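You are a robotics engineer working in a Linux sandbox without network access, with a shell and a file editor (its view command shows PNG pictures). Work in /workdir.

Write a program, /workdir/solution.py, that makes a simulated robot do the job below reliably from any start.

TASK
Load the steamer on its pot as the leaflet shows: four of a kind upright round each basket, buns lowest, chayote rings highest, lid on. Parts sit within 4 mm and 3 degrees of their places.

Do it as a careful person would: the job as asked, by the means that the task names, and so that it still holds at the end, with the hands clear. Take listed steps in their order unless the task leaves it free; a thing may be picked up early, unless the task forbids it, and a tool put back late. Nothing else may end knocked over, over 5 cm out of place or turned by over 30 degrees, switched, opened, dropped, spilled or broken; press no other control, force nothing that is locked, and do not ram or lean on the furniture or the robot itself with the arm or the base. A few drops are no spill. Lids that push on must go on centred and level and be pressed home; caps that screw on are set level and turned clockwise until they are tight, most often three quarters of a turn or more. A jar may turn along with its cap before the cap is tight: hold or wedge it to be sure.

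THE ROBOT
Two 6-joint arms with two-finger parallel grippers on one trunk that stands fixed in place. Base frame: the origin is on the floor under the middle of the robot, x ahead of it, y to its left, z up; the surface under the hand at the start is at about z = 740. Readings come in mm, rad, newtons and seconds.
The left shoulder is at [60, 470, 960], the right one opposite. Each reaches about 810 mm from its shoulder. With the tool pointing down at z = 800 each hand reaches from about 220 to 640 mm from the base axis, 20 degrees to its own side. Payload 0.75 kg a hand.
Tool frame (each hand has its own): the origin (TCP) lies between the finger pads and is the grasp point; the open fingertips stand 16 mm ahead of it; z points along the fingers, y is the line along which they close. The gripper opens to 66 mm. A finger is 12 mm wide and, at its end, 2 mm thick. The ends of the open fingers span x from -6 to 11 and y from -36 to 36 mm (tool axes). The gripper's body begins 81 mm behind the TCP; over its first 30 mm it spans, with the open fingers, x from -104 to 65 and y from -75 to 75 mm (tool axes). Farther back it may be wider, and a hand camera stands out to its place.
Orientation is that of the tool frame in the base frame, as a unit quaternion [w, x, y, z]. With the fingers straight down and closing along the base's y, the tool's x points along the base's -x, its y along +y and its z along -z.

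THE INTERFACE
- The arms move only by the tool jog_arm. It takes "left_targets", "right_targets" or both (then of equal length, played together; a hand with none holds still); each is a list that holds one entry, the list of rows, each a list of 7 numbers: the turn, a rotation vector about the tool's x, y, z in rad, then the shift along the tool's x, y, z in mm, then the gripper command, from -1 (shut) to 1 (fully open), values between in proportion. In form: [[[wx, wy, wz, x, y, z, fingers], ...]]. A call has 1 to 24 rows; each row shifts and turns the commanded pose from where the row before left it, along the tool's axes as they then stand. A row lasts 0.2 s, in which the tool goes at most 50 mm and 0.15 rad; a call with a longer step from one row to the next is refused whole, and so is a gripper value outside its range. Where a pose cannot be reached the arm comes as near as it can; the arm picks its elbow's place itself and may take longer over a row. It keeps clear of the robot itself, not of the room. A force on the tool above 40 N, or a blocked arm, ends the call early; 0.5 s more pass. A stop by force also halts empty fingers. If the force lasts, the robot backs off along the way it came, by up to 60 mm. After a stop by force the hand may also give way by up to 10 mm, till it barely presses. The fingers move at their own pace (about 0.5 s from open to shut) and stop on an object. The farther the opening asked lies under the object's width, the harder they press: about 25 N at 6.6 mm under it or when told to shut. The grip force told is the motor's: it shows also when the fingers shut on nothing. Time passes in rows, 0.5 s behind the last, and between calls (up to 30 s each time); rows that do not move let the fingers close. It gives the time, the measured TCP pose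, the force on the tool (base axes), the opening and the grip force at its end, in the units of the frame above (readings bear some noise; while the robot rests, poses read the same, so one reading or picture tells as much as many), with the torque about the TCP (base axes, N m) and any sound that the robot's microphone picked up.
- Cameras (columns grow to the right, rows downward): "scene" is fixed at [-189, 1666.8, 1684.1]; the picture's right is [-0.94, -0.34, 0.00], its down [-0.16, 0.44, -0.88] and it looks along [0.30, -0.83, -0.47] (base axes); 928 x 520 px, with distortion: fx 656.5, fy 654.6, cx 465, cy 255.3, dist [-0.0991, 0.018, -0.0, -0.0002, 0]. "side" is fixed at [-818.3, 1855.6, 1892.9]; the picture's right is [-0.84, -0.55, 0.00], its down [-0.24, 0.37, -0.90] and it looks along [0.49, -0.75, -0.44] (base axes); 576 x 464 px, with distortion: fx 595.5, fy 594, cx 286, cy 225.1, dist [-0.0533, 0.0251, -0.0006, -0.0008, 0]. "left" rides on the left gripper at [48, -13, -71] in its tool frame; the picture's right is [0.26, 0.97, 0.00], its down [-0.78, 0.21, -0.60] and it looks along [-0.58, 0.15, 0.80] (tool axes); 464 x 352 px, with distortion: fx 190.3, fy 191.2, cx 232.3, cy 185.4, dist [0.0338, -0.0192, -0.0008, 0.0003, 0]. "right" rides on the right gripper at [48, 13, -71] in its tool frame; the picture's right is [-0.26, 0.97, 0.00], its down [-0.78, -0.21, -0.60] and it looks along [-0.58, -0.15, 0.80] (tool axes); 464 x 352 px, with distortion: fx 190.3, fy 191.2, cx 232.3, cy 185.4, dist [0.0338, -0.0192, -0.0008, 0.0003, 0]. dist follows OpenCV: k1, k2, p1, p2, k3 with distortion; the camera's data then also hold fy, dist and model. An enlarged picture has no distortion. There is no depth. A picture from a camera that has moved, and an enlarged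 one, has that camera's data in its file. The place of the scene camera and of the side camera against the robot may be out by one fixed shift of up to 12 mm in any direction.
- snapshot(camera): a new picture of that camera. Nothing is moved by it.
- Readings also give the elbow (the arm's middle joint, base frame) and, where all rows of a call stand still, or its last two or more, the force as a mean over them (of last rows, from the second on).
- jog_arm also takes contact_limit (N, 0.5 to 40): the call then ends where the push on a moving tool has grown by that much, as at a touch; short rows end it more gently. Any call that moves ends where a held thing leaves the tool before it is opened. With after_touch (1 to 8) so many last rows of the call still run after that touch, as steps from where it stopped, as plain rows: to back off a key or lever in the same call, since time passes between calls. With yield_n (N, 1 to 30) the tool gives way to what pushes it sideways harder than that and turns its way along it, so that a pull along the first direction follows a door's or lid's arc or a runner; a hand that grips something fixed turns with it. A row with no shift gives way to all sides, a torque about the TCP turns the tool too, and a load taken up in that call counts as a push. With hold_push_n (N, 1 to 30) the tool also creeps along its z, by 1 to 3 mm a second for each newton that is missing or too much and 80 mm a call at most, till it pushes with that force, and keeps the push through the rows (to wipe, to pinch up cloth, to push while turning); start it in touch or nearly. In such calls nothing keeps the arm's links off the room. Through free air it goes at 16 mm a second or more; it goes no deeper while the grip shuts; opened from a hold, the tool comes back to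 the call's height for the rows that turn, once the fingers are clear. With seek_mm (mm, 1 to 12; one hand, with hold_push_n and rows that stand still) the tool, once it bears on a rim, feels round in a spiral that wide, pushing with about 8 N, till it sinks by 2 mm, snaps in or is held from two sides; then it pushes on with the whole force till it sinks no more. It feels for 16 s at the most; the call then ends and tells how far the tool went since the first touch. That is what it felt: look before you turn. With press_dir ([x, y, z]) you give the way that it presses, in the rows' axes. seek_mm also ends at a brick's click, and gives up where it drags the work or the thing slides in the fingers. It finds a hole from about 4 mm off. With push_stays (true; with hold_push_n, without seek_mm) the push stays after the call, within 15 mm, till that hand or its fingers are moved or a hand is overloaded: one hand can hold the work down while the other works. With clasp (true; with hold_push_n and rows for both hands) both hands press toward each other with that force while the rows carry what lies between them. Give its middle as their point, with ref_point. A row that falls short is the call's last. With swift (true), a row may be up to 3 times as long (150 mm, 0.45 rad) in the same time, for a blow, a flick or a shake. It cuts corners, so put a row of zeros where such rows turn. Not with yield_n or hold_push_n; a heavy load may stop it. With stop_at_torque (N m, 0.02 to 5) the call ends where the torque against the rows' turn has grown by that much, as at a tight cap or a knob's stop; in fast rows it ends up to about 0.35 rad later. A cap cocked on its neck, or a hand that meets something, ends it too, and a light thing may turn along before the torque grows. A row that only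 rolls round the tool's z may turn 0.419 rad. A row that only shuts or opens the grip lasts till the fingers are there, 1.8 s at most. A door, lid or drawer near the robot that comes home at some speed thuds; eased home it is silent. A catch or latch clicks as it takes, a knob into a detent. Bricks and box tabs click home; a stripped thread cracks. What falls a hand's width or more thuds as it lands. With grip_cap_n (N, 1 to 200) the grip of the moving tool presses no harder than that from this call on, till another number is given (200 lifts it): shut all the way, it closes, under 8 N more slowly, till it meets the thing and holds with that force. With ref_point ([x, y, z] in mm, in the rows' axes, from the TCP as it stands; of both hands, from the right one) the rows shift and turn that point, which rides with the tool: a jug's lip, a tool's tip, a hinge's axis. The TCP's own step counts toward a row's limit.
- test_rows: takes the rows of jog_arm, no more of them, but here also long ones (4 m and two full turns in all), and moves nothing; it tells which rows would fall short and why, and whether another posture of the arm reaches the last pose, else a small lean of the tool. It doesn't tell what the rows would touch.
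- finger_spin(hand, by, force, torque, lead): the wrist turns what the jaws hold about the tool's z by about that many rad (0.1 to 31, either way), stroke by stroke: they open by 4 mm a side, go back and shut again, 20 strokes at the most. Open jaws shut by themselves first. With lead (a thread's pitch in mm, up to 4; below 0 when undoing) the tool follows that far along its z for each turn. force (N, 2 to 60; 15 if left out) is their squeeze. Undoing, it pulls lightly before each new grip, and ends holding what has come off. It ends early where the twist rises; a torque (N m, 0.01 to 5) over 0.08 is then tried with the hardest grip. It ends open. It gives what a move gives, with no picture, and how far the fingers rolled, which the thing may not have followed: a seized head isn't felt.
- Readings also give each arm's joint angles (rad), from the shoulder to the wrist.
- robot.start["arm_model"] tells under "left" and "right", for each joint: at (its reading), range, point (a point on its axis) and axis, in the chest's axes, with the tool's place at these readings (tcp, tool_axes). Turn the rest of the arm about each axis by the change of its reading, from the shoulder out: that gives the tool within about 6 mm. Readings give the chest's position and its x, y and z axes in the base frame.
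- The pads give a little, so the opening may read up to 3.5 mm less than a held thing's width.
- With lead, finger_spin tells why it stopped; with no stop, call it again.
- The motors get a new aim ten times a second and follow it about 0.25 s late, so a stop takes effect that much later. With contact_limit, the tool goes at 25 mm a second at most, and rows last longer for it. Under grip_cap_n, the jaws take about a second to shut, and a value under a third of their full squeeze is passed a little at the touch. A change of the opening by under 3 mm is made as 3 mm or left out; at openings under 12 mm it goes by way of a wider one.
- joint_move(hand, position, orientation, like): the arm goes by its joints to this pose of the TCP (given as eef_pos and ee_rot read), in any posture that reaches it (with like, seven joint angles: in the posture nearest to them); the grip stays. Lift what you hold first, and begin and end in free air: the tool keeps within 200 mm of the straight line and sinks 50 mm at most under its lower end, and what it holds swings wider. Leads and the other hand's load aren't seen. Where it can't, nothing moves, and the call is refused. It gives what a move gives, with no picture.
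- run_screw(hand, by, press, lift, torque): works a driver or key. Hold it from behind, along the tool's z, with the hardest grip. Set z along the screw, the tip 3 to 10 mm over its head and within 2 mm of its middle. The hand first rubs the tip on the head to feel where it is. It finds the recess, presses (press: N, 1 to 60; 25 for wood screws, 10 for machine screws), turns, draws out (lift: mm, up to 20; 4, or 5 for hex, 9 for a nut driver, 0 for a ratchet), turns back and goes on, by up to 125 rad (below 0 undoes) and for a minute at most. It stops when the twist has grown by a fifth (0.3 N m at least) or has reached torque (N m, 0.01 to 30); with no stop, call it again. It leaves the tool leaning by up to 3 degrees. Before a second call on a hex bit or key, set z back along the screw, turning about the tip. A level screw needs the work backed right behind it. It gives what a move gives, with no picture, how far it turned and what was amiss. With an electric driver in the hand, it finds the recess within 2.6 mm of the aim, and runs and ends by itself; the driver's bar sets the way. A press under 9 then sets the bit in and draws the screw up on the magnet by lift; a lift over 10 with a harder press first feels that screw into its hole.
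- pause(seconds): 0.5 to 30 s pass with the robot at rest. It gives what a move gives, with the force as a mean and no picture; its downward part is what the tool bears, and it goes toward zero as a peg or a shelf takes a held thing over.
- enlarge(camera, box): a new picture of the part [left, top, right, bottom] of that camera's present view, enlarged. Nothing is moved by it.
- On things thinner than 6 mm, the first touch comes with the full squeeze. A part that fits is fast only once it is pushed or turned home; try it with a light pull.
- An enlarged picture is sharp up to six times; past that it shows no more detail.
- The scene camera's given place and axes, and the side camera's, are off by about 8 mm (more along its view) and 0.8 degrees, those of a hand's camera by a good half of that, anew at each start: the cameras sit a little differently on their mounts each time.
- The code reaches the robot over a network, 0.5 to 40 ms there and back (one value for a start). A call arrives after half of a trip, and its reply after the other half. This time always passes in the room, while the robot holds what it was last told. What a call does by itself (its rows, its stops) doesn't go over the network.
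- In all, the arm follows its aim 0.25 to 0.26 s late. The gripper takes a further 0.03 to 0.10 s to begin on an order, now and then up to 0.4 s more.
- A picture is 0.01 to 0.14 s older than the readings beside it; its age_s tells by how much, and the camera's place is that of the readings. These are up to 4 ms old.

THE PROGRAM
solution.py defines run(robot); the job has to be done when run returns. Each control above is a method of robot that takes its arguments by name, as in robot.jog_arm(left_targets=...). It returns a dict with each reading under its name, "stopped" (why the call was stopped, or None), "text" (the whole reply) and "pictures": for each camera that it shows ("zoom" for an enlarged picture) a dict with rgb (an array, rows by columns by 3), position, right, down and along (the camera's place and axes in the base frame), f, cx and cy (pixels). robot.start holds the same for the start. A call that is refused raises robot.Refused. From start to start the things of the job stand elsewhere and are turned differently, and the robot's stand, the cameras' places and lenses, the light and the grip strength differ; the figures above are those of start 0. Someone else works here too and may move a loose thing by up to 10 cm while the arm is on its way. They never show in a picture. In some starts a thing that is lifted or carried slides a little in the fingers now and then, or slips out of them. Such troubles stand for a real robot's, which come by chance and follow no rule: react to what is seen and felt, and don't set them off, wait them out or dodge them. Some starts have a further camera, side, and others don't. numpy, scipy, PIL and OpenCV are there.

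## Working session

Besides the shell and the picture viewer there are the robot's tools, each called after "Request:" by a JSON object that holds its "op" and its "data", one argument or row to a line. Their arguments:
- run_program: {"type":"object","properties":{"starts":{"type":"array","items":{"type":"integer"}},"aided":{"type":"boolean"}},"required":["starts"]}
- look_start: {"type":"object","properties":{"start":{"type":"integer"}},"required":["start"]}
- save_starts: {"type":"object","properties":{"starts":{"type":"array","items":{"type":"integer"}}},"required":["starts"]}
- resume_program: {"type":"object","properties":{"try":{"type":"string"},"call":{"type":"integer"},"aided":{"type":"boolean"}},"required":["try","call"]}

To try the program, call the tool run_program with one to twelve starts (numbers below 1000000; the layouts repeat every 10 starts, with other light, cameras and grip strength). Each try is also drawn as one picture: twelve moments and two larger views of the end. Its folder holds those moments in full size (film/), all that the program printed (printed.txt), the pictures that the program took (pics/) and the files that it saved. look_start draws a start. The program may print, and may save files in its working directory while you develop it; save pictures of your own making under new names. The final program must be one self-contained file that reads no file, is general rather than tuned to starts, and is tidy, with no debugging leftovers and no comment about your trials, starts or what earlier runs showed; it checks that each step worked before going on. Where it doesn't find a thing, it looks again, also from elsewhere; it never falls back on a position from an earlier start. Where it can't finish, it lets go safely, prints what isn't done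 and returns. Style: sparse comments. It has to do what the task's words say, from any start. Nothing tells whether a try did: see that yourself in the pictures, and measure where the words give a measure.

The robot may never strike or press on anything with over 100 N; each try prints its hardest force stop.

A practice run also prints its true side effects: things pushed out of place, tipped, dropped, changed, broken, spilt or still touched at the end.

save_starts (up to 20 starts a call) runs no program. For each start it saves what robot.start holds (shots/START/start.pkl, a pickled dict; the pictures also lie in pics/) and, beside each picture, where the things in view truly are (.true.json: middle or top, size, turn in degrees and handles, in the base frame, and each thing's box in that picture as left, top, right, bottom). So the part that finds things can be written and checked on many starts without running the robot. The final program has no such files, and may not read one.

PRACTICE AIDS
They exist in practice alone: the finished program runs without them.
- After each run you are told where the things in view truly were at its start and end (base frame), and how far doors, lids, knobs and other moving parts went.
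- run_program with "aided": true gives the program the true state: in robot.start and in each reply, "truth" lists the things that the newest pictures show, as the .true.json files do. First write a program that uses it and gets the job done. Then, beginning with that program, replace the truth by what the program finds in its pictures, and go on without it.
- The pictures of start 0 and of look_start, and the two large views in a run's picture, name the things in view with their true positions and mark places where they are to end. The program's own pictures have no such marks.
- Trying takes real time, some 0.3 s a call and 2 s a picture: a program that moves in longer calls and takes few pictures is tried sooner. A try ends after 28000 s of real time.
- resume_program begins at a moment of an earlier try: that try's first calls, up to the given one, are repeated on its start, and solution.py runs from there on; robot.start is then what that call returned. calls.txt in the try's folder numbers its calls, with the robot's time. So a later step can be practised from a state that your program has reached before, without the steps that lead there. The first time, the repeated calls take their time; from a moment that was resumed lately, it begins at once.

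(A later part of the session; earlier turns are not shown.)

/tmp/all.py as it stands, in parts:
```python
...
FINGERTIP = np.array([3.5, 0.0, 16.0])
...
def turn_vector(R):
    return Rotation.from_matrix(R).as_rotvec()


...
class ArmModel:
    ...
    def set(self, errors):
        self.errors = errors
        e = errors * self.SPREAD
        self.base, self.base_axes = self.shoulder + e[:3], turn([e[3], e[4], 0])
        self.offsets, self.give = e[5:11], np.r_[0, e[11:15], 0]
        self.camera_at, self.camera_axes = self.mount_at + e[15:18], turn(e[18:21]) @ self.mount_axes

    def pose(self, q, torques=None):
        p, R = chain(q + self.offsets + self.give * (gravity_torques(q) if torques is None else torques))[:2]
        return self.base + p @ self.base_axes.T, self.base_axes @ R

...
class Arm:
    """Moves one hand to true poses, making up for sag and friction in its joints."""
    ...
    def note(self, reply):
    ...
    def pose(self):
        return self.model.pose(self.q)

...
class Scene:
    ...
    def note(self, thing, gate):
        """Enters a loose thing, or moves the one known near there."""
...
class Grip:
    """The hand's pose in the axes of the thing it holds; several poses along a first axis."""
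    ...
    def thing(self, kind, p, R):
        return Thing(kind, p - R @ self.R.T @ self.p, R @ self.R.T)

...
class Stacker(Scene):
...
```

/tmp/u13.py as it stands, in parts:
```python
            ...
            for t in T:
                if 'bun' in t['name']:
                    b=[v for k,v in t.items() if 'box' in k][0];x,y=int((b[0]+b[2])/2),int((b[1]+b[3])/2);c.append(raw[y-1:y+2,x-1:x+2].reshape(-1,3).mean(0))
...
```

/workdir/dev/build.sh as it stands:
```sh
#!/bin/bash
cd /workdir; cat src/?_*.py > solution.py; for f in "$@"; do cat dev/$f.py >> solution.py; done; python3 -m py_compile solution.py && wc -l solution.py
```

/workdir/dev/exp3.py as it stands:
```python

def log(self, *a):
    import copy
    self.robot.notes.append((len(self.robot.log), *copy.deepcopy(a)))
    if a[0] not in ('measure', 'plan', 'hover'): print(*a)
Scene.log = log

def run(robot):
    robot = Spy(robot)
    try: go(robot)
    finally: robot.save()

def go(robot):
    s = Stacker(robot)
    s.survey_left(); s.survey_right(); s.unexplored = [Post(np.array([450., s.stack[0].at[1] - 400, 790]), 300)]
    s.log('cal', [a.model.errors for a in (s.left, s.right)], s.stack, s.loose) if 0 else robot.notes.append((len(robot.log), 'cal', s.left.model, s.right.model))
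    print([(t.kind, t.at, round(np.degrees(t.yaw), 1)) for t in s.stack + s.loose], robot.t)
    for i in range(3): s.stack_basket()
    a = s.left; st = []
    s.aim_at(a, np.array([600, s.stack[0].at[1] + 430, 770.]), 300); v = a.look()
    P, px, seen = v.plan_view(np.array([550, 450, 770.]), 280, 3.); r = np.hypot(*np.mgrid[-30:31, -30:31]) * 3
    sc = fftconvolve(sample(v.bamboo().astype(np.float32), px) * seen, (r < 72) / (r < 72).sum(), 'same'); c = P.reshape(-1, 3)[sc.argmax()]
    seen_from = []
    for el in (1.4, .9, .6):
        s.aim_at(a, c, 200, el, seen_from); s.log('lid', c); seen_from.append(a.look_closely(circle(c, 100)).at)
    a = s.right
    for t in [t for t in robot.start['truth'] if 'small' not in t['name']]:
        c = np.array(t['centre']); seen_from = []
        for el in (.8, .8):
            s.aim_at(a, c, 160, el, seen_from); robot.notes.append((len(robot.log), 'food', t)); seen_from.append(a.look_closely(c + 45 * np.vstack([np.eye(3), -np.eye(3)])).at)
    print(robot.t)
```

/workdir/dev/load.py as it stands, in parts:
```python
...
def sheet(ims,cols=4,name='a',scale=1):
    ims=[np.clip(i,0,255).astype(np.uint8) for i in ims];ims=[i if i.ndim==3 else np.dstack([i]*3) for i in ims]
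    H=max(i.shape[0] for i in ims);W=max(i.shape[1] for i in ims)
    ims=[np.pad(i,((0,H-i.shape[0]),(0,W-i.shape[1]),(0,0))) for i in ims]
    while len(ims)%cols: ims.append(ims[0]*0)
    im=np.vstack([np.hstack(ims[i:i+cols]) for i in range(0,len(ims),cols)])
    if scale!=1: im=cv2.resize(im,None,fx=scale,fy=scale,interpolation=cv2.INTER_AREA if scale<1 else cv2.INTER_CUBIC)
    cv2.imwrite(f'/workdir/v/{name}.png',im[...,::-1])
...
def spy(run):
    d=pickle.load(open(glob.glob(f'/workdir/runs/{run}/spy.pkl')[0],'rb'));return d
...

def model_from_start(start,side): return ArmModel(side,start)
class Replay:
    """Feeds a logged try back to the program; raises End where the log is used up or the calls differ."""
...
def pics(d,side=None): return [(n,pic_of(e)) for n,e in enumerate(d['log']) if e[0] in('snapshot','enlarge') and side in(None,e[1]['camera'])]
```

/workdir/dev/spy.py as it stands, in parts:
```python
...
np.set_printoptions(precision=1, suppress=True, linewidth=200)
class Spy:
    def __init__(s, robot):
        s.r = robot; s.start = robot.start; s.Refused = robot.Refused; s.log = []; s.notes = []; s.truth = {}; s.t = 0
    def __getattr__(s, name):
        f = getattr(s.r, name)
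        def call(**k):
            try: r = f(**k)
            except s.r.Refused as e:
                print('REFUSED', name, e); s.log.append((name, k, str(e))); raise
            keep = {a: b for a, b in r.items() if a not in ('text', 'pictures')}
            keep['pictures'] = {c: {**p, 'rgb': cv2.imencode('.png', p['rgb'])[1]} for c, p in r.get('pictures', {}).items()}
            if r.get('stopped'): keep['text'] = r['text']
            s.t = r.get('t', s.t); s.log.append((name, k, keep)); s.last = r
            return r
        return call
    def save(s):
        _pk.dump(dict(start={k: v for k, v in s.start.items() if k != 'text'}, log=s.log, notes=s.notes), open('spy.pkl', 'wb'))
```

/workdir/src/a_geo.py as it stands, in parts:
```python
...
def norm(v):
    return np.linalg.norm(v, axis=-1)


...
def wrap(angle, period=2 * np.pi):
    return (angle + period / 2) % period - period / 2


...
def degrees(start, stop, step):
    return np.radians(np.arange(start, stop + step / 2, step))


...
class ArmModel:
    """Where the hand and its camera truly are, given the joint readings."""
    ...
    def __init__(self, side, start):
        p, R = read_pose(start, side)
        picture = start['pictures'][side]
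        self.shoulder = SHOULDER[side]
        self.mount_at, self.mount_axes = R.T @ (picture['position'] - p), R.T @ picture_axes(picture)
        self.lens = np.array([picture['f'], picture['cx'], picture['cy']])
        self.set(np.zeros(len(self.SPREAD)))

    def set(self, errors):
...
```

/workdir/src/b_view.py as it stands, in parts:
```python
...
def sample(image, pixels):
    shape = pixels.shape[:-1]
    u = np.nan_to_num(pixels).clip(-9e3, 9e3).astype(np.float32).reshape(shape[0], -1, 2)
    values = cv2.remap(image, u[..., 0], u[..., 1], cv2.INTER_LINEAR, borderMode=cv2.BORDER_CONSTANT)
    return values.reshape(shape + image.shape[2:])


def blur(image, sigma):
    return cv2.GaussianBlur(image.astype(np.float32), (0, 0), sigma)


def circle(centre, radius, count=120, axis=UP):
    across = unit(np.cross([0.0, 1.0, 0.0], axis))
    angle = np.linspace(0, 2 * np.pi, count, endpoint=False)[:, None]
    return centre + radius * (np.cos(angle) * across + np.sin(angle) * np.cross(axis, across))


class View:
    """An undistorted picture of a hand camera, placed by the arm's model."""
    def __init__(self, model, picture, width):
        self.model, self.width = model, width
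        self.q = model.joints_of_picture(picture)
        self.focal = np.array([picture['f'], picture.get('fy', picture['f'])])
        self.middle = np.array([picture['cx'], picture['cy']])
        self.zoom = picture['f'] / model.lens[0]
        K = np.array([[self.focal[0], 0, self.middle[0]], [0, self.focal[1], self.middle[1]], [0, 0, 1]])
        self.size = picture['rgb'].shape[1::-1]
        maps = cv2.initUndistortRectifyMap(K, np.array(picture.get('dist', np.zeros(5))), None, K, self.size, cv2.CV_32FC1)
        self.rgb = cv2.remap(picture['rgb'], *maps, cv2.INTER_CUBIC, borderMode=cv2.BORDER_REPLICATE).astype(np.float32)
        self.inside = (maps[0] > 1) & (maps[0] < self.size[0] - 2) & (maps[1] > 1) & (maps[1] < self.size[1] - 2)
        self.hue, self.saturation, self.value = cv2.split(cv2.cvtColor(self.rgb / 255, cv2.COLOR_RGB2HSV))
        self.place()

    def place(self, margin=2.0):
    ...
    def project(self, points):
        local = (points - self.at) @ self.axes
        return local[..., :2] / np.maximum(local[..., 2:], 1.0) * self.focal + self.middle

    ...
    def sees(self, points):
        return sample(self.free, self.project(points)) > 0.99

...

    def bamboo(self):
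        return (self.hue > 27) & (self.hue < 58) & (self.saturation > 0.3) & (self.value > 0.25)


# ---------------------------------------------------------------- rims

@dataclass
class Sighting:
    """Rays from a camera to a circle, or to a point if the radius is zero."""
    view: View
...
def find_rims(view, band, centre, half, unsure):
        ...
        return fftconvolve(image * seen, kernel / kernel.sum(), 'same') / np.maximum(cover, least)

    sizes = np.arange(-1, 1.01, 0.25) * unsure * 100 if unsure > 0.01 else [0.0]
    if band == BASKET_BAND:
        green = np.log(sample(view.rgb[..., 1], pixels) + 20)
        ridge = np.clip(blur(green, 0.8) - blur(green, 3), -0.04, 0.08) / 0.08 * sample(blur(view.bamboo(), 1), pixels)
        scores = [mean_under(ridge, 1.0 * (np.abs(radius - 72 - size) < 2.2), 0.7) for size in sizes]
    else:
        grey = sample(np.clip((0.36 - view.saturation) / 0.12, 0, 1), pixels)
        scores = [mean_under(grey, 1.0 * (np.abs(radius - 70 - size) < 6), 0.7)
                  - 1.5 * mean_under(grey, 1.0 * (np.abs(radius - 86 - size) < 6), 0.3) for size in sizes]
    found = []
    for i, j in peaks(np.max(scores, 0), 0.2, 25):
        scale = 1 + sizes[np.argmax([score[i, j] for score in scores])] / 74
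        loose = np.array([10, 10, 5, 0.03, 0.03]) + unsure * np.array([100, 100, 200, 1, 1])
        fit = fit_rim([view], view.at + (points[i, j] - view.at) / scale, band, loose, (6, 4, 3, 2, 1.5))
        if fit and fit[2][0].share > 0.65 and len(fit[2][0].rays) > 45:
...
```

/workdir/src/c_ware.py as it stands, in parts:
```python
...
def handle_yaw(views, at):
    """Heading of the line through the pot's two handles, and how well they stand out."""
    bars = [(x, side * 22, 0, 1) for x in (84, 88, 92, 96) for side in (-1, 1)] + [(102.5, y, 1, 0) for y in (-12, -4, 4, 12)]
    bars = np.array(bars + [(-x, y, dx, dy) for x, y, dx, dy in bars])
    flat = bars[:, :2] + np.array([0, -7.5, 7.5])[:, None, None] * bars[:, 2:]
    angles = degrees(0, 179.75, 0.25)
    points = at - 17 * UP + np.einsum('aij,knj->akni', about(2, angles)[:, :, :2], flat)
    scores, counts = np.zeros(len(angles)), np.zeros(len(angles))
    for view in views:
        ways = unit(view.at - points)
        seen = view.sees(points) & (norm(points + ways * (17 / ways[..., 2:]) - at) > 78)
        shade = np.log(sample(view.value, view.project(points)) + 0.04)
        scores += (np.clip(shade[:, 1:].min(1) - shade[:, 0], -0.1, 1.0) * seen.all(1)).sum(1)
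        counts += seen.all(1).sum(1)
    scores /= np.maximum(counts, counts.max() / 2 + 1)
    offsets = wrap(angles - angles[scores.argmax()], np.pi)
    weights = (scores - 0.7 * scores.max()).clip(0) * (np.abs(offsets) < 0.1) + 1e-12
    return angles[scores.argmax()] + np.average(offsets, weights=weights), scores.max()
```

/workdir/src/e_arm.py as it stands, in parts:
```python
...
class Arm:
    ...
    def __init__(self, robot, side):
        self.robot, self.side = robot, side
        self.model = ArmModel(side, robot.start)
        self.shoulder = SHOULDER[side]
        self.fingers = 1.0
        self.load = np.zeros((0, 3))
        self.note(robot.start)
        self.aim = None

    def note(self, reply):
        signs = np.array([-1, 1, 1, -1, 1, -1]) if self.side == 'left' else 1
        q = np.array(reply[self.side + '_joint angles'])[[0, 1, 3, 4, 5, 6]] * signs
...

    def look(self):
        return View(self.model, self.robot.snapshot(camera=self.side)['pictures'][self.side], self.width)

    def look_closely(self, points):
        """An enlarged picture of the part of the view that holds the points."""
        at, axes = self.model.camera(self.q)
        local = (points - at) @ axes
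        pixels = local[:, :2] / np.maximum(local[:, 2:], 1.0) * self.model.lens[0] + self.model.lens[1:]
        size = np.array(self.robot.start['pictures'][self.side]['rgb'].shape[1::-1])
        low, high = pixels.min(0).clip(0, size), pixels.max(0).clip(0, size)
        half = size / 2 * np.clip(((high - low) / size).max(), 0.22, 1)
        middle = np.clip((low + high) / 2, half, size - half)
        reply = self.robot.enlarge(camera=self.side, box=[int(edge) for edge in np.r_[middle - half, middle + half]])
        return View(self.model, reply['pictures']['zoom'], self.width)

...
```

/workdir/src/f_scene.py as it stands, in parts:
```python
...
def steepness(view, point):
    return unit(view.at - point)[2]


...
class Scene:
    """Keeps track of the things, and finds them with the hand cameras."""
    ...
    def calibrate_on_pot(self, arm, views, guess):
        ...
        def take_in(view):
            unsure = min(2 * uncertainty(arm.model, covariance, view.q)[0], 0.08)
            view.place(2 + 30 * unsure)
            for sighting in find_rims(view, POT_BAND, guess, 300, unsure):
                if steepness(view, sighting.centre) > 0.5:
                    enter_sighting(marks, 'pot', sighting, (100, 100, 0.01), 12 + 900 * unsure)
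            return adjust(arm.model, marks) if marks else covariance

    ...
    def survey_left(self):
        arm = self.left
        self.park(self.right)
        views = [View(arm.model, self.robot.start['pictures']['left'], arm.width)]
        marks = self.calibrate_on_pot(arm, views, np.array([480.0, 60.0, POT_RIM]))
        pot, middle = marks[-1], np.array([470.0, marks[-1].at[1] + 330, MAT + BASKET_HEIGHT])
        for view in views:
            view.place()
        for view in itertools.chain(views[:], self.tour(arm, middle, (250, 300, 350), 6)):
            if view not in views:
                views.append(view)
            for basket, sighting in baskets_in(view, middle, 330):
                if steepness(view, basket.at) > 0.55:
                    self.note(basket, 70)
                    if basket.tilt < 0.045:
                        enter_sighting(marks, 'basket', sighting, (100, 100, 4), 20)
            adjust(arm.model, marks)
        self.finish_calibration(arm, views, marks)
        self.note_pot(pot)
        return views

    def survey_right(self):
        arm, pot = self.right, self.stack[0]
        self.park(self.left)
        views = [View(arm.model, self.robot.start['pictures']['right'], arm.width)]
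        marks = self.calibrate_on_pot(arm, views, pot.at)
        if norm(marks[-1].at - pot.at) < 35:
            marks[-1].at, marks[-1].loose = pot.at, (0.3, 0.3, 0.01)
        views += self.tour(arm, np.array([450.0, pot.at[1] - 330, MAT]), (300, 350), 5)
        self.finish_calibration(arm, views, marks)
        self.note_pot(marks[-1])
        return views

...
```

```bash
cd /workdir; sed -i "s/if 'bun' in t\['name'\]:/if 'bun' in t['name'] and 'box' in t:/" /tmp/u13.py; python3 /tmp/u13.py 2>&1 | sed 's/  */ /g'
```

```text
0 | fing[0.07 0.07] wood[0.18 0.23][0.17 0.34] | fing[0.11 0.08] bun[0.05 0.1 ] wood[0.17 0.21][0.16 0.24]
1 | fing[0.02 0.06] wood[0.18 0.23][0.17 0.37] | fing[0.04 0.08] bun[0. 0.06] wood[0.18 0.22][0.17 0.24]
2 | fing[0.03 0.02] wood[0.18 0.22][0.18 0.36] | fing[0.08 0.1 ] bun[0.03 0.1 ] wood[0.18 0.22][0.17 0.24]
3 | fing[0.05 0.05] wood[0.18 0.22][0.17 0.24] | fing[0.08 0.06] bun[0. 0.] wood[0.19 0.22][0.18 0.24]
4 | fing[0.08 0.09] wood[0.16 0.21][0.15 0.36] | fing[0.01 0.05] bun[0. 0.01] wood[0.18 0.22][0.17 0.24]
5 | fing[0.11 0.08] wood[0.17 0.22][0.16 0.35] | fing[ 0.01 -0.03] bun[-0.03 0. ] wood[0.18 0.22][0.17 0.24]
6 | fing[0.03 0.04] wood[0.19 0.23][0.19 0.37] | fing[0.05 0.04] bun[0.02 0.04] wood[0.19 0.22][0.18 0.24]
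7 | fing[0.1 0.04] wood[0.16 0.22][0.15 0.35] | fing[0.07 0.04] bun[0.03 0.07] wood[0.17 0.22][0.16 0.25]
8 | fing[0.03 0.02] wood[0.17 0.22][0.14 0.29] | fing[0.04 0.03] bun[0.01 0.03] wood[0.19 0.22][0.18 0.24]
9 | fing[0.05 0.02] wood[0.17 0.21][0.14 0.32] | fing[0.02 0. ] bun[0. 0.01] wood[0.18 0.21][0.15 0.22]
10 | fing[0. 0.02] wood[0.16 0.22][0.14 0.36] | fing[-0.04 -0.01] bun[-0.01 0.01] wood[0.18 0.22][0.17 0.25]
11 | fing[0.02 0.04] wood[0.17 0.22][0.15 0.37] | fing[0.06 0.06] bun[0.01 0.03] wood[0.18 0.22][0.17 0.24]
12 | fing[-0.02 0.02] wood[0.19 0.23][0.16 0.33] | fing[0.06 0.04] bun[0.01 0.03] wood[0.18 0.22][0.17 0.24]
13 | fing[0.07 0.03] wood[0.19 0.22][0.19 0.24] | fing[0.05 0.02] bun[0.03 0.06] wood[0.2 0.22][0.21 0.25]
14 | fing[0.03 0.05] wood[0.18 0.23][0.16 0.35] | fing[0.06 0.07] bun[0.01 0.06] wood[0.18 0.22][0.17 0.24]
15 | fing[0.06 0.07] wood[0.17 0.22][0.17 0.32] | fing[0.04 0.07] bun[0. 0.07] wood[0.17 0.23][0.15 0.24]
16 | fing[0.09 0.11] wood[0.18 0.22][0.19 0.38] | fing[0.06 0.08] bun[0. 0.] wood[0.18 0.21][0.17 0.23]
17 | fing[0.02 0. ] wood[0.17 0.22][0.15 0.27] | fing[0.01 0.02] bun[0.01 0.03] wood[0.18 0.21][0.19 0.24]
18 | fing[0.07 0.06] wood[0.15 0.24][0.15 0.33] | fing[0.07 0.05] bun[0.01 0.06] wood[0.17 0.23][0.17 0.23]
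19 | fing[0.06 0.06] wood[0.17 0.23][0.16 0.35] | fing[0.04 0.04] bun[0.03 0.06] wood[0.19 0.22][0.2 0.24]
```

```bash
cd /workdir; python3 - <<'E'
s=open('src/b_view.py').read()
s=s.replace("""        self.rgb = cv2.remap(picture['rgb'], *maps, cv2.INTER_CUBIC, borderMode=cv2.BORDER_REPLICATE).astype(np.float32)
""","""        self.rgb = cv2.remap(picture['rgb'], *maps, cv2.INTER_CUBIC, borderMode=cv2.BORDER_REPLICATE) * model.white
""")
s=s.replace("""        self.hue, self.saturation, self.value = cv2.split(cv2.cvtColor(self.rgb / 255, cv2.COLOR_RGB2HSV))
""","""        red, green, blue = cv2.split(np.log(blur(self.rgb, 0.7) + 4))
        self.redness, self.yellowness, self.light = red - green, green - blue, np.log(self.rgb.max(2) + 10)
""")
s=s.replace("""    def bamboo(self):
        return (self.hue > 27) & (self.hue < 58) & (self.saturation > 0.3) & (self.value > 0.25)
""","""    def bamboo(self):
        return (self.redness > 0) & (self.redness < 0.4) & (self.yellowness > 0.13 + 0.8 * self.redness)

    def balance_white(self):
        \"\"\"Takes the camera's colour cast from the fingers, which are grey.\"\"\"
        self.place(-1.5)
        colours = self.rgb[self.inside & (self.free == 0) & (self.light > 3.5) & (self.light < 4.8)] + 4
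        self.model.white = np.median(colours[:, 1:2] / colours, 0).astype(np.float32)
""")
s=s.replace("np.clip((0.36 - view.saturation) / 0.12, 0, 1)","np.clip((0.28 - np.abs(view.redness + view.yellowness)) / 0.12, 0, 1)")
open('src/b_view.py','w').write(s)
s=open('src/a_geo.py').read()
s=s.replace("picture['cx'], picture['cy']])\n","picture['cx'], picture['cy']])\n        self.white = np.ones(3, np.float32)\n")
open('src/a_geo.py','w').write(s)
s=open('src/c_ware.py').read()
s=s.replace("np.log(sample(view.value, view.project(points)) + 0.04)","sample(view.light, view.project(points))")
open('src/c_ware.py','w').write(s)
s=open('src/e_arm.py').read()
s=s.replace("        self.aim = None\n\n    def note","        self.aim = None\n        self.view_of(robot.start['pictures'][side]).balance_white()\n\n    def note")
s=s.replace("""    def look(self):
        return View(self.model, self.robot.snapshot(camera=self.side)['pictures'][self.side], self.width)
""","""    def view_of(self, picture):
        return View(self.model, picture, self.width)

    def look(self):
        return self.view_of(self.robot.snapshot(camera=self.side)['pictures'][self.side])
""").replace("View(self.model, reply['pictures']['zoom'], self.width)","self.view_of(reply['pictures']['zoom'])")
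open('src/e_arm.py','w').write(s)
s=open('src/f_scene.py').read()
s=s.replace("View(arm.model, self.robot.start['pictures']['left'], arm.width)","arm.view_of(self.robot.start['pictures']['left'])").replace("View(arm.model, self.robot.start['pictures']['right'], arm.width)","arm.view_of(self.robot.start['pictures']['right'])")
s=s.replace("if marks else covariance","if any(mark.sightings for mark in marks) else covariance")
open('src/f_scene.py','w').write(s)
s=open('dev/load.py').read()
s=s.replace("def model_from_start(start,side): return ArmModel(side,start)","def model_from_start(start,side):\n    m=ArmModel(side,start);View(m,start['pictures'][side],66).balance_white();return m")
open('dev/load.py','w').write(s)
s=open('dev/spy.py').read()
s+='''
def log(self, *a):
    import copy
    self.robot.notes.append((len(self.robot.log), *copy.deepcopy(a)))
    if a[0] not in QUIET: print(*a)
Scene.log = log
QUIET = ()

def run(robot):
    import traceback
    robot = Spy(robot)
    try: go(robot)
    except Exception as e:
        open('trace.txt', 'w').write(traceback.format_exc()); print('EXC', repr(e), [f'{f.name}:{f.lineno}' for f in traceback.extract_tb(e.__traceback__)][-4:])
    finally: robot.save()
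'''
s=s.replace("    def save(s):\n","    def save(s):\n        s.notes = plain(s.notes)\n").replace("class Spy:","""def plain(x):
    if isinstance(x, (list, tuple)): return type(x)(plain(i) for i in x)
    if isinstance(x, dict): return {k: plain(v) for k, v in x.items()}
    if isinstance(x, (Thing, Grip)): return dict(x.__dict__)
    return x
class Spy:""")
open('dev/spy.py','w').write(s)
s=open('dev/exp3.py').read()
s="\nQUIET = ('measure', 'plan', 'hover', 'cal', 'lid')\n"+s[s.index("def go("):]
s=s.replace("    s.log('cal', [a.model.errors for a in (s.left, s.right)], s.stack, s.loose) if 0 else robot.notes.append((len(robot.log), 'cal', s.left.model, s.right.model))","    s.log('cal', s.left.model.errors, s.right.model.errors)")
open('dev/exp3.py','w').write(s)
E
cat > /tmp/u14.py <<'E'
exec(open('/workdir/dev/load.py').read())
for s in (3,4,7,9):
    r=Replay(f'012_start{s}');S=Stacker(r);t0=time.time();T=r.start['truth']
    try:
        V=S.survey_left();print(s,time.time()-t0,np.round(S.left.model.errors,1))
        for t in S.stack+S.loose:
            k=min(T,key=lambda k:norm(t.at[:2]-k['centre'][:2]));print('  ',t.kind,t.at-[*k['centre'][:2],0],'%.1f %.1f'%(np.degrees(wrap(t.yaw-np.radians(k['yaw']),np.pi)),np.degrees(t.tilt)))
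        a=[];b=[]
        for v in V:
            for t in S.loose:
                c=circle(t.at,72.2);ok=v.sees(c)&(steepness(v,t.at)>.55);a+=list(sample(v.redness,v.project(c)[None])[0][ok]);b+=list(sample(v.yellowness,v.project(c)[None])[0][ok])
        print('   bamboo',np.percentile(a,[5,50,95]),np.percentile(b,[5,50,95]))
        V=S.survey_right();print('  R',time.time()-t0,np.round(S.right.model.errors,1),S.stack[0].at,np.degrees(S.stack[0].yaw))
    except Replay.End as e: print('end',e,np.round(S.right.model.errors,1))
E
python3 /tmp/u14.py
```

```text
3 5.271752119064331 [-0.3  0.1 -0.   0.2  1.4 -0.1 -0.2 -0.2 -1.  -0.5 -1.  -0.4 -0.2 -1.  -0.7 -0.1  2.1 -0.2  0.  -0.5 -1. ]
   pot [ -3.04 -11.22 810.  ] -1.0 0.0
   basket [  4.58  -7.33 806.  ] 0.0 0.5
   basket [  4.66  -9.47 806.  ] -0.7 0.3
   basket [  8.27  -6.68 806.  ] -0.9 0.2
   bamboo [0.07 0.17 0.21] [0.14 0.35 0.44]
end 57 jog_arm [-0.   0.  -0.  -0.1  0.   0.  -0.2 -0.3 -0.1  0.7 -0.5  0.3 -0.2  0.2 -0.   0.1  0.6  0.1 -0.5 -0.5 -0.1]
4 5.316484212875366 [-0.1  0.1 -0.1 -0.3  0.3 -0.1  0.3 -0.8 -1.  -0.5  0.1 -0.2  0.3 -0.5 -0.8 -0.8 -0.8  0.3 -1.1  0.4 -2.1]
   pot [  1.28  -9.08 810.  ] -0.4 0.0
   basket [  4.6   -5.49 806.  ] -0.4 0.3
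   basket [  4.57  -8.4  806.  ] -0.6 0.0
   basket [  8.71  -5.56 806.  ] -0.6 0.2
   bamboo [0.1  0.17 0.2 ] [0.2  0.34 0.43]
end 58 jog_arm [-0.   0.   0.2 -0.3  0.4  0.   0.2 -0.1  0.5 -0.9 -1.3  0.  -0.   0.6 -0.4  1.2 -0.4 -1.9 -0.2 -0.8 -0.1]
7 4.837380886077881 [ 0.2  0.1 -0.   0.3 -0.6  0.  -0.   0.1 -0.7  0.2 -0.4 -0.   0.2 -1.3 -0.9 -0.3  0.5 -0.5 -0.1  0.3 -1.2]
   pot [ -3.52  -4.03 810.  ] -0.1 0.0
   basket [ -0.91  -2.65 806.  ] -0.9 0.5
   basket [ -0.48  -4.22 806.  ] -0.8 0.2
   basket [  0.98  -1.87 806.  ] -0.6 0.4
   bamboo [0.09 0.16 0.2 ] [0.22 0.35 0.42]
end 61 jog_arm [-0.   0.   0.1  0.2 -0.1  0.1  0.5  0.5  0.1 -0.2  0.3 -0.4 -1.6  0.5  0.  -1.1 -1.   2.6  0.  -1.1  0.1]
9 4.6837828159332275 [ 0.5  0.2 -0.1  0.3  0.5  0.4 -0.5 -0.   0.3  0.1 -0.2  0.1  0.3 -0.5 -0.3 -2.  -0.4  0.3 -0.2 -0.  -0.8]
   pot [  8.3   6.8 810. ] 0.7 0.0
   basket [  6.1    3.94 806.  ] 0.9 0.9
   basket [  6.66   7.97 806.  ] 1.6 0.4
   basket [ -1.02   4.62 806.  ] 0.5 6.6
   bamboo [0.02 0.17 0.21] [0.03 0.33 0.41]
end 41 jog_arm [ 0.  -0.   0.2  0.1 -0.  -0.  -0.2 -0.2  0.5 -0.4  0.1 -0.1 -0.1 -0.  -0.   0.   0.  -0.   0.   0.1  0. ]
```

```bash
cd /workdir; dev/build.sh spy exp3
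```

```text
1168 solution.py
```

Request:
{"op": "run_program", "data": {
  "starts": [4,9],
  "aided": true
}}

```text
start 4: the program ran to its end; ended at 346 s after 203 calls; force stops 0; side effects: none; picture: runs/013_start4/film.png
truly, at the start (base frame, mm): small steamer pot middle [481.0, 135.0, 775.0], turned 76.0 degrees; small bamboo basket middle [351.0, 384.0, 778.0], turned -92.0 degrees; white bun middle [292.0, -116.0, 765.0], turned 166.0 degrees; white bun middle [281.0, -46.0, 765.0], turned -158.0 degrees; white bun middle [323.0, -175.0, 765.0], turned 37.0 degrees; white bun middle [630.0, -95.0, 753.0], turned 115.0 degrees; small bamboo basket middle [517.0, 379.0, 778.0], turned -67.0 degrees; yellow pork dumpling middle [447.0, -21.0, 766.0], turned 92.0 degrees; yellow pork dumpling middle [284.0, -252.0, 766.0], turned 152.0 degrees; yellow pork dumpling middle [497.0, -375.0, 755.0], turned -174.0 degrees; yellow pork dumpling middle [523.0, -165.0, 766.0], turned 77.0 degrees; small bamboo basket middle [356.0, 550.0, 778.0], turned -42.0 degrees; stuffed chayote ring middle [420.0, -105.0, 763.0], turned 104.0 degrees; stuffed chayote ring middle [355.0, -291.0, 763.0], turned -93.0 degrees; stuffed chayote ring middle [610.0, -216.0, 753.0], turned 74.0 degrees; stuffed chayote ring middle [425.0, -176.0, 763.0], turned 172.0 degrees
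truly, at the end (base frame, mm): small steamer pot middle [481.0, 135.0, 775.0], turned 76.0 degrees; small bamboo basket middle [483.0, 135.0, 835.0], turned -93.0 degrees; white bun middle [292.0, -116.0, 765.0], turned 166.0 degrees; white bun middle [281.0, -46.0, 765.0], turned -158.0 degrees; white bun middle [323.0, -175.0, 765.0], turned 37.0 degrees; white bun middle [630.0, -95.0, 753.0], turned 115.0 degrees; small bamboo basket middle [476.0, 134.0, 930.0], turned 79.0 degrees; yellow pork dumpling middle [447.0, -21.0, 766.0], turned 92.0 degrees; yellow pork dumpling middle [284.0, -252.0, 766.0], turned 152.0 degrees; yellow pork dumpling middle [497.0, -375.0, 755.0], turned -174.0 degrees; yellow pork dumpling middle [523.0, -165.0, 766.0], turned 77.0 degrees; small bamboo basket middle [479.0, 135.0, 882.0], turned 79.0 degrees; stuffed chayote ring middle [420.0, -105.0, 763.0], turned 104.0 degrees; stuffed chayote ring middle [355.0, -291.0, 763.0], turned -93.0 degrees; stuffed chayote ring middle [610.0, -216.0, 753.0], turned 74.0 degrees; stuffed chayote ring middle [425.0, -176.0, 763.0], turned 172.0 degrees
[('pot', array([480.8, 125.2, 810. ]), np.float64(78.9)), ('basket', array([355.9, 378.6, 806. ]), np.float64(87.6)), ('basket', array([522. , 370.8, 806. ]), np.float64(-67.6)), ('basket', array([364.4, 544.3, 806. ]), np.float64(-42.5))] 141.3
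shut 4.3
at 30 [-1.  -1.1 27.9] [-0.   0.2 -0.1] [2.6, -2.5, -1.9]
settle [-0.4 -0.1 -1. ]
at 12 [ 0.4  0.1 13. ] [-0.1  0.1 -0. ] [-4.2, 2.3, -0.4]
at 0 [7.7 3.7 6.9] [ 1.2 -2.8  8.8] [-1.6, 0.2, 9.2]
done [2.6 0.9 4.5] [ 4.2 -7.9  9.3]
shut 5.6
at 30 [ 2.  -0.9 24.8] [ 2.7 -0.3  4.2] [6.3, -3.3, -2.1]
settle [0.6 0.2 0.1]
at 12 [-0.5  0.2 11.1] [0.1 0.1 0.2] [-5.5, 3.0, -1.8]
at 0 [2.5 0.9 4.5] [-0.1 -0.6  0.3] [0.5, 0.1, 7.9]
done [2.5 0.9 4.5] [-0.1 -0.6  0.3]
shut 5.3
at 30 [ 0.  -0.  28.4] [ 2.1 -0.3  1.1] [-1.3, 0.6, -3.3]
settle [ 0.3 -0.7 -0.4]
at 12 [ 0.1  0.6 12.6] [-0.7 -0.2  0.1] [4.3, -4.2, 1.7]
at 0 [2.7 1.4 4.4] [-0.3 -1.6  0.3] [1.4, 1.0, 6.4]
done [2.7 1.4 4.4] [-0.3 -1.6  0.3]
345.6

start 9: the program ran to its end; ended at 380 s after 215 calls; force stops 0; side effects: none; picture: runs/013_start9/film.png
truly, at the start (base frame, mm): small steamer pot middle [481.0, -34.0, 775.0], turned 9.0 degrees; small bamboo basket middle [381.0, 214.0, 778.0], turned -93.0 degrees; white bun middle [292.0, -443.0, 759.0], turned 94.0 degrees; white bun middle [505.0, -493.0, 765.0], turned 9.0 degrees; white bun middle [402.0, -239.0, 765.0], turned 96.0 degrees; white bun middle [402.0, -483.0, 765.0], turned 174.0 degrees; small bamboo basket middle [547.0, 206.0, 778.0], turned -68.0 degrees; yellow pork dumpling middle [638.0, -251.0, 766.0], turned -70.0 degrees; yellow pork dumpling middle [668.0, -442.0, 755.0], turned -88.0 degrees; yellow pork dumpling middle [341.0, -503.0, 756.0], turned 160.0 degrees; yellow pork dumpling middle [489.0, -411.0, 766.0], turned -168.0 degrees; small bamboo basket middle [356.0, 455.0, 775.0], turned 3.0 degrees; stuffed chayote ring middle [652.0, -312.0, 759.0], turned 108.0 degrees; stuffed chayote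 ring middle [553.0, -261.0, 763.0], turned -93.0 degrees; stuffed chayote ring middle [419.0, -342.0, 763.0], turned -103.0 degrees; stuffed chayote ring middle [589.0, -495.0, 763.0], turned -177.0 degrees
truly, at the end (base frame, mm): small steamer pot middle [479.0, -30.0, 775.0], turned 8.0 degrees; small bamboo basket middle [478.0, -29.0, 878.0], turned 9.0 degrees; white bun middle [292.0, -443.0, 759.0], turned 94.0 degrees; white bun middle [505.0, -493.0, 765.0], turned 9.0 degrees; white bun middle [402.0, -239.0, 765.0], turned 96.0 degrees; white bun middle [402.0, -483.0, 765.0], turned 174.0 degrees; small bamboo basket middle [478.0, -28.0, 926.0], turned 9.0 degrees; yellow pork dumpling middle [638.0, -251.0, 766.0], turned -70.0 degrees; yellow pork dumpling middle [668.0, -442.0, 755.0], turned -88.0 degrees; yellow pork dumpling middle [341.0, -503.0, 756.0], turned 160.0 degrees; yellow pork dumpling middle [489.0, -411.0, 766.0], turned -168.0 degrees; small bamboo basket middle [480.0, -30.0, 830.0], turned 10.0 degrees; stuffed chayote ring middle [652.0, -312.0, 759.0], turned 108.0 degrees; stuffed chayote ring middle [553.0, -261.0, 763.0], turned -93.0 degrees; stuffed chayote ring middle [419.0, -342.0, 763.0], turned -103.0 degrees; stuffed chayote ring middle [589.0, -495.0, 763.0], turned -177.0 degrees
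[('pot', array([491. , -25.5, 810. ]), np.float64(9.0)), ('basket', array([389.2, 219.5, 806. ]), np.float64(88.0)), ('basket', array([555.3, 215.6, 806. ]), np.float64(-66.3)), ('basket', array([355.6, 459.9, 806. ]), np.float64(3.5))] 152.0
shut 4.0
at 30 [-0.3  0.4 28.5] [0.2 0.1 0.1] [-5.7, 6.8, -1.2]
settle [ 1.4  2.8 -4.8]
at 12 [-3.9  4.8  1.6] [ 0.6 -1.4 -1.6] [3.1, -5.0, 5.6]
at 0 [-2.2  2.2  2.7] [ 1.  -1.9  1.6] [-6.3, 7.4, 0.5]
done [-1.2  3.5 -0.4] [-0.   0.2  1.3]
shut 4.2
at 30 [-0.3  6.1 27.6] [-1.2  2.1  1. ] [-4.7, 5.3, -1.3]
settle [-0.1  0.2 -0.4]
at 12 [ 0.8 -0.4 13. ] [-0.1 -0.   1.8] [-2.1, 2.8, -0.8]
at 0 [-0.7  0.5  0.4] [-0.1  0.1  0.2] [2.7, -1.8, 9.0]
done [-0.9  0.7  0.4] [0.  0.1 0.2]
shut 4.6
at 30 [-0.4  2.  30.3] [-1.7  0.6 -2.2] [-4.7, 5.1, -3.2]
settle [ 0.2 -0.7 -1.6]
at 12 [-0.   0.8 13.3] [-0.5  0.3  0.9] [-2.8, 3.4, -2.5]
at 0 [-0.2  1.   0.2] [0.1 0.2 0. ] [-1.3, 0.9, 5.4]
done [-0.3  1.2  0.2] [0.1 0.2 0.1]
379.6
```

```bash
cd /workdir; cat > /tmp/u15.py <<'E'
exec(open('/workdir/dev/load.py').read())
import sys
d=spy(sys.argv[1]);N=d['notes'];cal=[n for n in N if n[1]=='cal'][0]
class R0: start=d['start']
a=Arm(R0,'left');a.model.set(cal[2])
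ats=[n for n in N if n[1]=='at'];dn=[n for n in N if n[1]=='done'];pl=[n for n in N if n[1]=='plan']
for k in range(3):
    g=Grip(**pl[k][4]);print('plan',pl[k][2:4],g.p,g.R[:,2])
    ref=None
    for n in range(ats[3*k][0]-2,dn[k][0]):
        name,kw,r=d['log'][n]
        if name=='jog_arm' and 'left_targets' in kw:
            a.note(r);p,R=a.pose();c=g.thing('b',p,R).at
            if ref is None: ref=c.copy();R0_=R;ref[2]-=30
            print(n,len(kw['left_targets'][0]),'c',c-ref,'tip',p+R@FINGERTIP-ref,'rot',np.degrees(turn_vector(R@R0_.T)),'q',a.q,r['left_ft_force'],r['left_gripper_width'])
        elif name=='enlarge': print(n,[(t['centre'],t['yaw'],t['tilt']) for t in r['truth'] if 'basket' in t['name'] and t['centre'][2]>800][-1:],[x[3:5] for x in ats if x[0]==n+1])
E
python3 /tmp/u15.py 013_start4 | sed 's/  */ /g;s/array//g'
```

```text
plan (np.float64(5.996046537164985), np.float64(6.0)) [57.56 43.73 -6. ] [ 0. -0. -1.]
84 4 c [ 0. 0. 30.] tip [-34.58 62.95 6.8 ] rot [0. 0. 0.] q [-0.62 0.5 1.45 0.06 1.2 -1.14] [2.6, -2.5, -1.9] 4.3
85 [([487.0, 140.0, 858.0], -94.0, 0)] [(([-1.03, -1.15, 27.92]), ([-0.02, 0.16, -0.14]))]
86 5 c [ 0.54 2.16 12.8 ] tip [-34.01 65.04 -10.63] rot [-0.13 -0.14 0.02] q [-0.62 0.52 1.48 0.06 1.15 -1.13] [0.3, -1.0, 0.2] 4.3
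87 2 c [-0.42 2.08 12.09] tip [-35.11 64.98 -11.09] rot [-0.06 0.15 0.04] q [-0.62 0.52 1.48 0.06 1.15 -1.13] [-1.6, 0.8, -1.0] 4.3
88 2 c [-0.48 2.33 12.6 ] tip [-35.22 65.25 -10.44] rot [0.01 0.25 0.05] q [-0.62 0.52 1.48 0.06 1.15 -1.13] [-3.2, 2.5, -0.7] 4.3
89 2 c [ 1.44 1.23 15.05] tip [-33.22 64.06 -8.34] rot [-0.12 -0.09 0.11] q [-0.62 0.52 1.47 0.06 1.16 -1.14] [-4.2, 2.3, -0.4] 4.3
90 [([489.0, 142.0, 843.0], -94.0, 0)] [(([ 0.42, 0.07, 12.97]), ([-0.13, 0.07, -0.04]))]
91 5 c [ 2.11 -0.49 8.51] tip [-32.4 62.1 -15.72] rot [-0.61 -0.6 0.17] q [-0.62 0.53 1.49 0.06 1.12 -1.14] [-1.6, 0.2, 9.2] 4.3
92 [([490.0, 140.0, 837.0], -93.0, 3)] [(([7.67, 3.7 , 6.85]), ([ 1.16, -2.83, 8.76]))]
93 1 c [1.12 1.13 0.62] tip [-33.34 64.14 -22.61] rot [ 0.1 -0.22 -0.03] q [-0.62 0.54 1.49 0.06 1.12 -1.14] [-1.7, 0.5, 1.1] 22.1
94 7 c [ 1.43 1.24 38.91] tip [-33.13 64.24 15.82] rot [ 0.18 -0.16 0.04] q [-0.62 0.49 1.44 0.06 1.22 -1.14] [-0.2, 0.3, -2.4] 22.1
95 [([488.0, 139.0, 835.0], -92.0, 9)] []
plan (np.float64(5.990787969828619), np.float64(5.715609883618737)) [72.2 -3.5 -6. ] [ 0. -0. -1.]
110 4 c [ 0. 0. 30.] tip [13.38 71.35 9.35] rot [0. 0. 0.] q [-0.56 0.64 1.05 0.06 1.52 -0.37] [6.3, -3.3, -2.1] 5.3
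111 [([486.0, 137.0, 907.0], 83.0, 2)] [(([ 2.01, -0.95, 24.8 ]), ([ 2.73, -0.29, 4.25]))]
112 7 c [-2.17 1.9 15.13] tip [16.15 71.19 -8.55] rot [-2.36 0.47 -4.17] q [-0.54 0.65 1.09 0.02 1.45 -0.27] [-1.7, 1.4, 0.8] 5.3
113 2 c [-2.63 1.76 14.75] tip [15.73 71. -9.03] rot [-2.41 0.62 -4.26] q [-0.54 0.65 1.09 0.02 1.45 -0.27] [-2.8, 1.8, -1.1] 5.3
114 2 c [-3.12 1.01 16.64] tip [15.15 70.19 -7.39] rot [-2.57 0.8 -4.24] q [-0.54 0.65 1.09 0.02 1.46 -0.27] [-4.9, 2.7, -2.1] 5.3
115 2 c [-2.61 0.98 17.08] tip [15.66 70.15 -6.98] rot [-2.61 0.72 -4.22] q [-0.54 0.65 1.08 0.02 1.46 -0.27] [-5.5, 3.0, -1.8] 5.3
116 [([483.0, 137.0, 893.0], 79.0, 1)] [(([-0.46, 0.21, 11.1 ]), ([0.14, 0.08, 0.15]))]
117 5 c [ 0.35 1.95 10.56] tip [ 18.93 71. -13.58] rot [-2.83 0.09 -4.27] q [-0.53 0.65 1.1 0.02 1.43 -0.27] [0.5, 0.1, 7.9] 5.3
118 [([486.0, 137.0, 887.0], 79.0, 1)] [(([2.53, 0.87, 4.53]), ([-0.14, -0.64, 0.29]))]
119 1 c [-0.2 2.1 5.23] tip [ 18.28 71.21 -18.82] rot [-2.69 0.33 -4.26] q [-0.53 0.66 1.11 0.02 1.42 -0.27] [1.3, -0.3, 1.2] 22.4
120 7 c [-0.16 1.59 43.83] tip [18.45 70.64 19.69] rot [-2.71 0.61 -4.46] q [-0.53 0.64 1.01 0.02 1.54 -0.27] [0.1, -0.7, -3.0] 22.4
121 [([480.0, 135.0, 883.0], 79.0, 5)] []
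plan (np.float64(5.996726690342044), np.float64(6.0)) [72.2 -3.5 -6. ] [ 0. -0. -1.]
137 4 c [ 0. 0. 30.] tip [13.43 71.19 8.82] rot [0. 0. 0.] q [-0.56 0.59 0.96 0.06 1.64 -0.38] [-1.3, 0.6, -3.3] 5.3
138 [([480.0, 135.0, 883.0], 79.0, 5)] [(([ 0.01, -0.02, 28.43]), ([ 2.06, -0.31, 1.13]))]
139 6 c [ 1.69 0.93 15.52] tip [16.31 71.14 -8.02] rot [-1.92 -0.08 -0.93] q [-0.54 0.58 1.03 0.03 1.56 -0.34] [5.7, -4.2, 1.5] 5.3
140 2 c [-0.25 0.79 13.95] tip [ 14.22 70.74 -10.42] rot [-2.5 0.48 -1. ] q [-0.54 0.58 1.04 0.02 1.55 -0.34] [4.3, -4.2, 1.7] 5.3
141 [([480.0, 135.0, 883.0], 78.0, 4)] [(([ 0.1 , 0.55, 12.55]), ([-0.72, -0.2 , 0.08]))]
142 5 c [2.47 1.58 6.36] tip [ 17.01 71.76 -17.34] rot [-2.05 -0.11 -0.86] q [-0.54 0.59 1.05 0.03 1.52 -0.34] [1.4, 1.0, 6.4] 5.3
143 [([483.0, 137.0, 884.0], 79.0, 2)] [(([2.68, 1.39, 4.38]), ([-0.32, -1.63, 0.35]))]
144 1 c [1.62 1.2 1.11] tip [ 16.06 71.48 -22.31] rot [-1.73 0.41 -0.94] q [-0.54 0.6 1.06 0.03 1.52 -0.34] [-0.7, -0.2, 1.4] 22.4
145 7 c [ 1.7 0.89 35.8 ] tip [16.2 71.21 12.52] rot [-1.55 0.74 -1.09] q [-0.54 0.6 0.93 0.03 1.65 -0.34] [-1.8, 1.6, -2.3] 22.4
146 [([479.0, 135.0, 882.0], 79.0, 4)] []
```

```bash
cd /workdir; python3 /tmp/u15.py 013_start9 | sed 's/  */ /g;s/array//g' | head -24
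```

```text
plan (np.float64(5.746865093022842), np.float64(5.581120979521361)) [-72.62 -3.91 -8.16] [ 0.06 -0.34 -0.94]
84 4 c [ 0. 0. 30.] tip [-66.86 -26.34 6.92] rot [0. 0. 0.] q [-0.95 0.82 0.92 -0.1 1.05 -2.85] [-5.7, 6.8, -1.2] 3.8
85 [([478.0, -30.0, 846.0], 10.0, 13)] [(([-0.26, 0.42, 28.52]), ([0.17, 0.13, 0.08]))]
86 5 c [ 0.81 -2.81 18.52] tip [-65.84 -29.18 -5.15] rot [-0.96 -0.88 -0.31] q [-0.95 0.83 0.96 -0.1 0.99 -2.84] [0.4, -2.8, 4.3] 3.8
87 2 c [ 0.69 -3.03 18.7 ] tip [-65.94 -29.19 -5.25] rot [-0.81 -1.06 -0.44] q [-0.95 0.83 0.96 -0.09 0.99 -2.84] [1.8, -3.2, 1.9] 3.8
88 2 c [ 0.24 -3.81 15.81] tip [-66.36 -29.77 -8.4 ] rot [-1.05 -1.38 -0.69] q [-0.96 0.83 0.97 -0.09 0.97 -2.83] [4.0, -7.6, 3.9] 3.8
89 2 c [-0.18 -2.62 15.41] tip [-66.87 -27.93 -9.25] rot [-0.51 -1.55 -1.06] q [-0.96 0.83 0.98 -0.09 0.97 -2.83] [2.0, -4.9, 3.3] 3.8
90 2 c [-0.39 -1.79 15.53] tip [-67.12 -26.57 -9.56] rot [-0.02 -1.73 -1.34] q [-0.96 0.83 0.98 -0.08 0.98 -2.83] [3.7, -7.4, 3.8] 3.8
91 2 c [-0.55 -1.8 15.92] tip [-67.16 -26.56 -9.5 ] rot [-0.15 -2.06 -1.41] q [-0.96 0.82 0.99 -0.08 0.97 -2.83] [2.0, -4.8, 6.2] 3.8
92 2 c [-0.76 -2.09 16.85] tip [-67.11 -26.51 -9.57] rot [-0.05 -2.9 -1.67] q [-0.96 0.82 1. -0.06 0.95 -2.83] [3.5, -6.4, 6.2] 3.8
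93 2 c [-0.47 -2.51 17.39] tip [-66.53 -26.91 -9.77] rot [-0.25 -3.61 -1.77] q [-0.96 0.81 1.01 -0.05 0.94 -2.83] [2.6, -3.1, 5.6] 4.0
94 2 c [-1.22 -3.18 18.11] tip [-67.04 -27.46 -9.73] rot [-0.37 -4.25 -1.92] q [-0.97 0.8 1.02 -0.04 0.92 -2.83] [3.1, -5.0, 5.6] 4.0
95 [([478.0, -29.0, 832.0], 8.0, 2)] [(([-3.94, 4.75, 1.62]), ([ 0.63, -1.44, -1.6 ]))]
96 6 c [ 2.13 -6.9 15.97] tip [-63.78 -33.34 -9.6 ] rot [-0.94 -2.52 -0.26] q [-0.96 0.84 0.96 -0.07 0.96 -2.85] [-6.3, 7.4, 0.5] 3.8
97 [([480.0, -31.0, 833.0], 11.0, 2)] [(([-2.21, 2.25, 2.73]), ([ 1.03, -1.92, 1.56]))]
98 1 c [ 1.7 -6.36 15.49] tip [-64.28 -32.69 -10.01] rot [-0.73 -2.37 -0.27] q [-0.96 0.84 0.95 -0.07 0.97 -2.85] [-1.0, 0.6, -0.5] 21.6
99 7 c [ 1.82 -5.75 55.91] tip [-64.03 -32.31 30.31] rot [-0.87 -2.53 -0.13] q [-0.96 0.8 0.89 -0.06 1.07 -2.86] [0.0, -0.3, -1.4] 21.6
100 [([480.0, -30.0, 830.0], 10.0, 0)] []
plan (np.float64(5.626687529074733), np.float64(5.581120979521361)) [ 58.15 -43.69 -8.16] [ 0.17 0.3 -0.94]
116 4 c [ 0. 0. 30.] tip [-67.18 26.52 8.09] rot [0. 0. 0.] q [-0.81 0.78 0.84 -0.33 1.38 -1.96] [-4.7, 5.3, -1.3] 4.2
117 [([480.0, -30.0, 830.0], 10.0, 0)] [(([-0.34, 6.14, 27.56]), ([-1.16, 2.15, 0.98]))]
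118 6 c [ 0.34 -5.13 8.88] tip [-65.72 22.81 -14.63] rot [ 1.3 -1.91 -0.77] q [-0.83 0.81 0.86 -0.29 1.33 -1.95] [1.8, -1.1, -0.6] 4.2
119 2 c [-0.69 -4.52 12.47] tip [-66.66 23.96 -10.64] rot [ 1.64 -1.71 -1.13] q [-0.83 0.81 0.85 -0.29 1.35 -1.95] [-5.3, 6.2, -1.1] 4.2
120 2 c [ 1.22 -6.48 15.09] tip [-64.53 21.71 -8.97] rot [ 1.05 -2.29 -1.07] q [-0.83 0.81 0.84 -0.29 1.34 -1.95] [1.1, -1.0, -0.5] 4.2
```

```bash
cd /workdir; cat > /tmp/u16.py <<'E'
exec(open('/workdir/dev/load.py').read())
d=spy('013_start9');P=[(n,p) for n,p in pics(d) if 66<n<118];print([(n,d['log'][n][1]['camera'],[(t['centre'],t['yaw'],t['tilt']) for t in d['log'][n][2]['truth'] if 'basket' in t['name']][:1]) for n,p in P])
sheet([p['rgb'] for n,p in P[:9]],3,scale=.85)
E
python3 /tmp/u16.py
```

```text
[(69, 'right', [([381.0, 214.0, 778.0], -93.0, 0)]), (71, 'left', [([381.0, 214.0, 778.0], -93.0, 0)]), (74, 'left', [([381.0, 214.0, 778.0], -93.0, 0)]), (79, 'left', [([381.0, 214.0, 778.0], -93.0, 0)]), (81, 'right', [([381.0, 214.0, 778.0], -93.0, 0)]), (85, 'right', [([381.0, 214.0, 778.0], -93.0, 0)]), (95, 'right', [([381.0, 214.0, 778.0], -93.0, 0)]), (97, 'right', [([381.0, 214.0, 778.0], -93.0, 0)]), (100, 'right', [([381.0, 214.0, 778.0], -93.0, 0)]), (102, 'left', [([381.0, 214.0, 778.0], -93.0, 0)]), (106, 'left', [([381.0, 214.0, 778.0], -93.0, 0)]), (111, 'left', [([387.0, 213.0, 845.0], -89.0, 1)]), (113, 'right', [([388.0, 212.0, 845.0], -89.0, 1)]), (117, 'right', [([478.0, -25.0, 905.0], 12.0, 2)])]
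```

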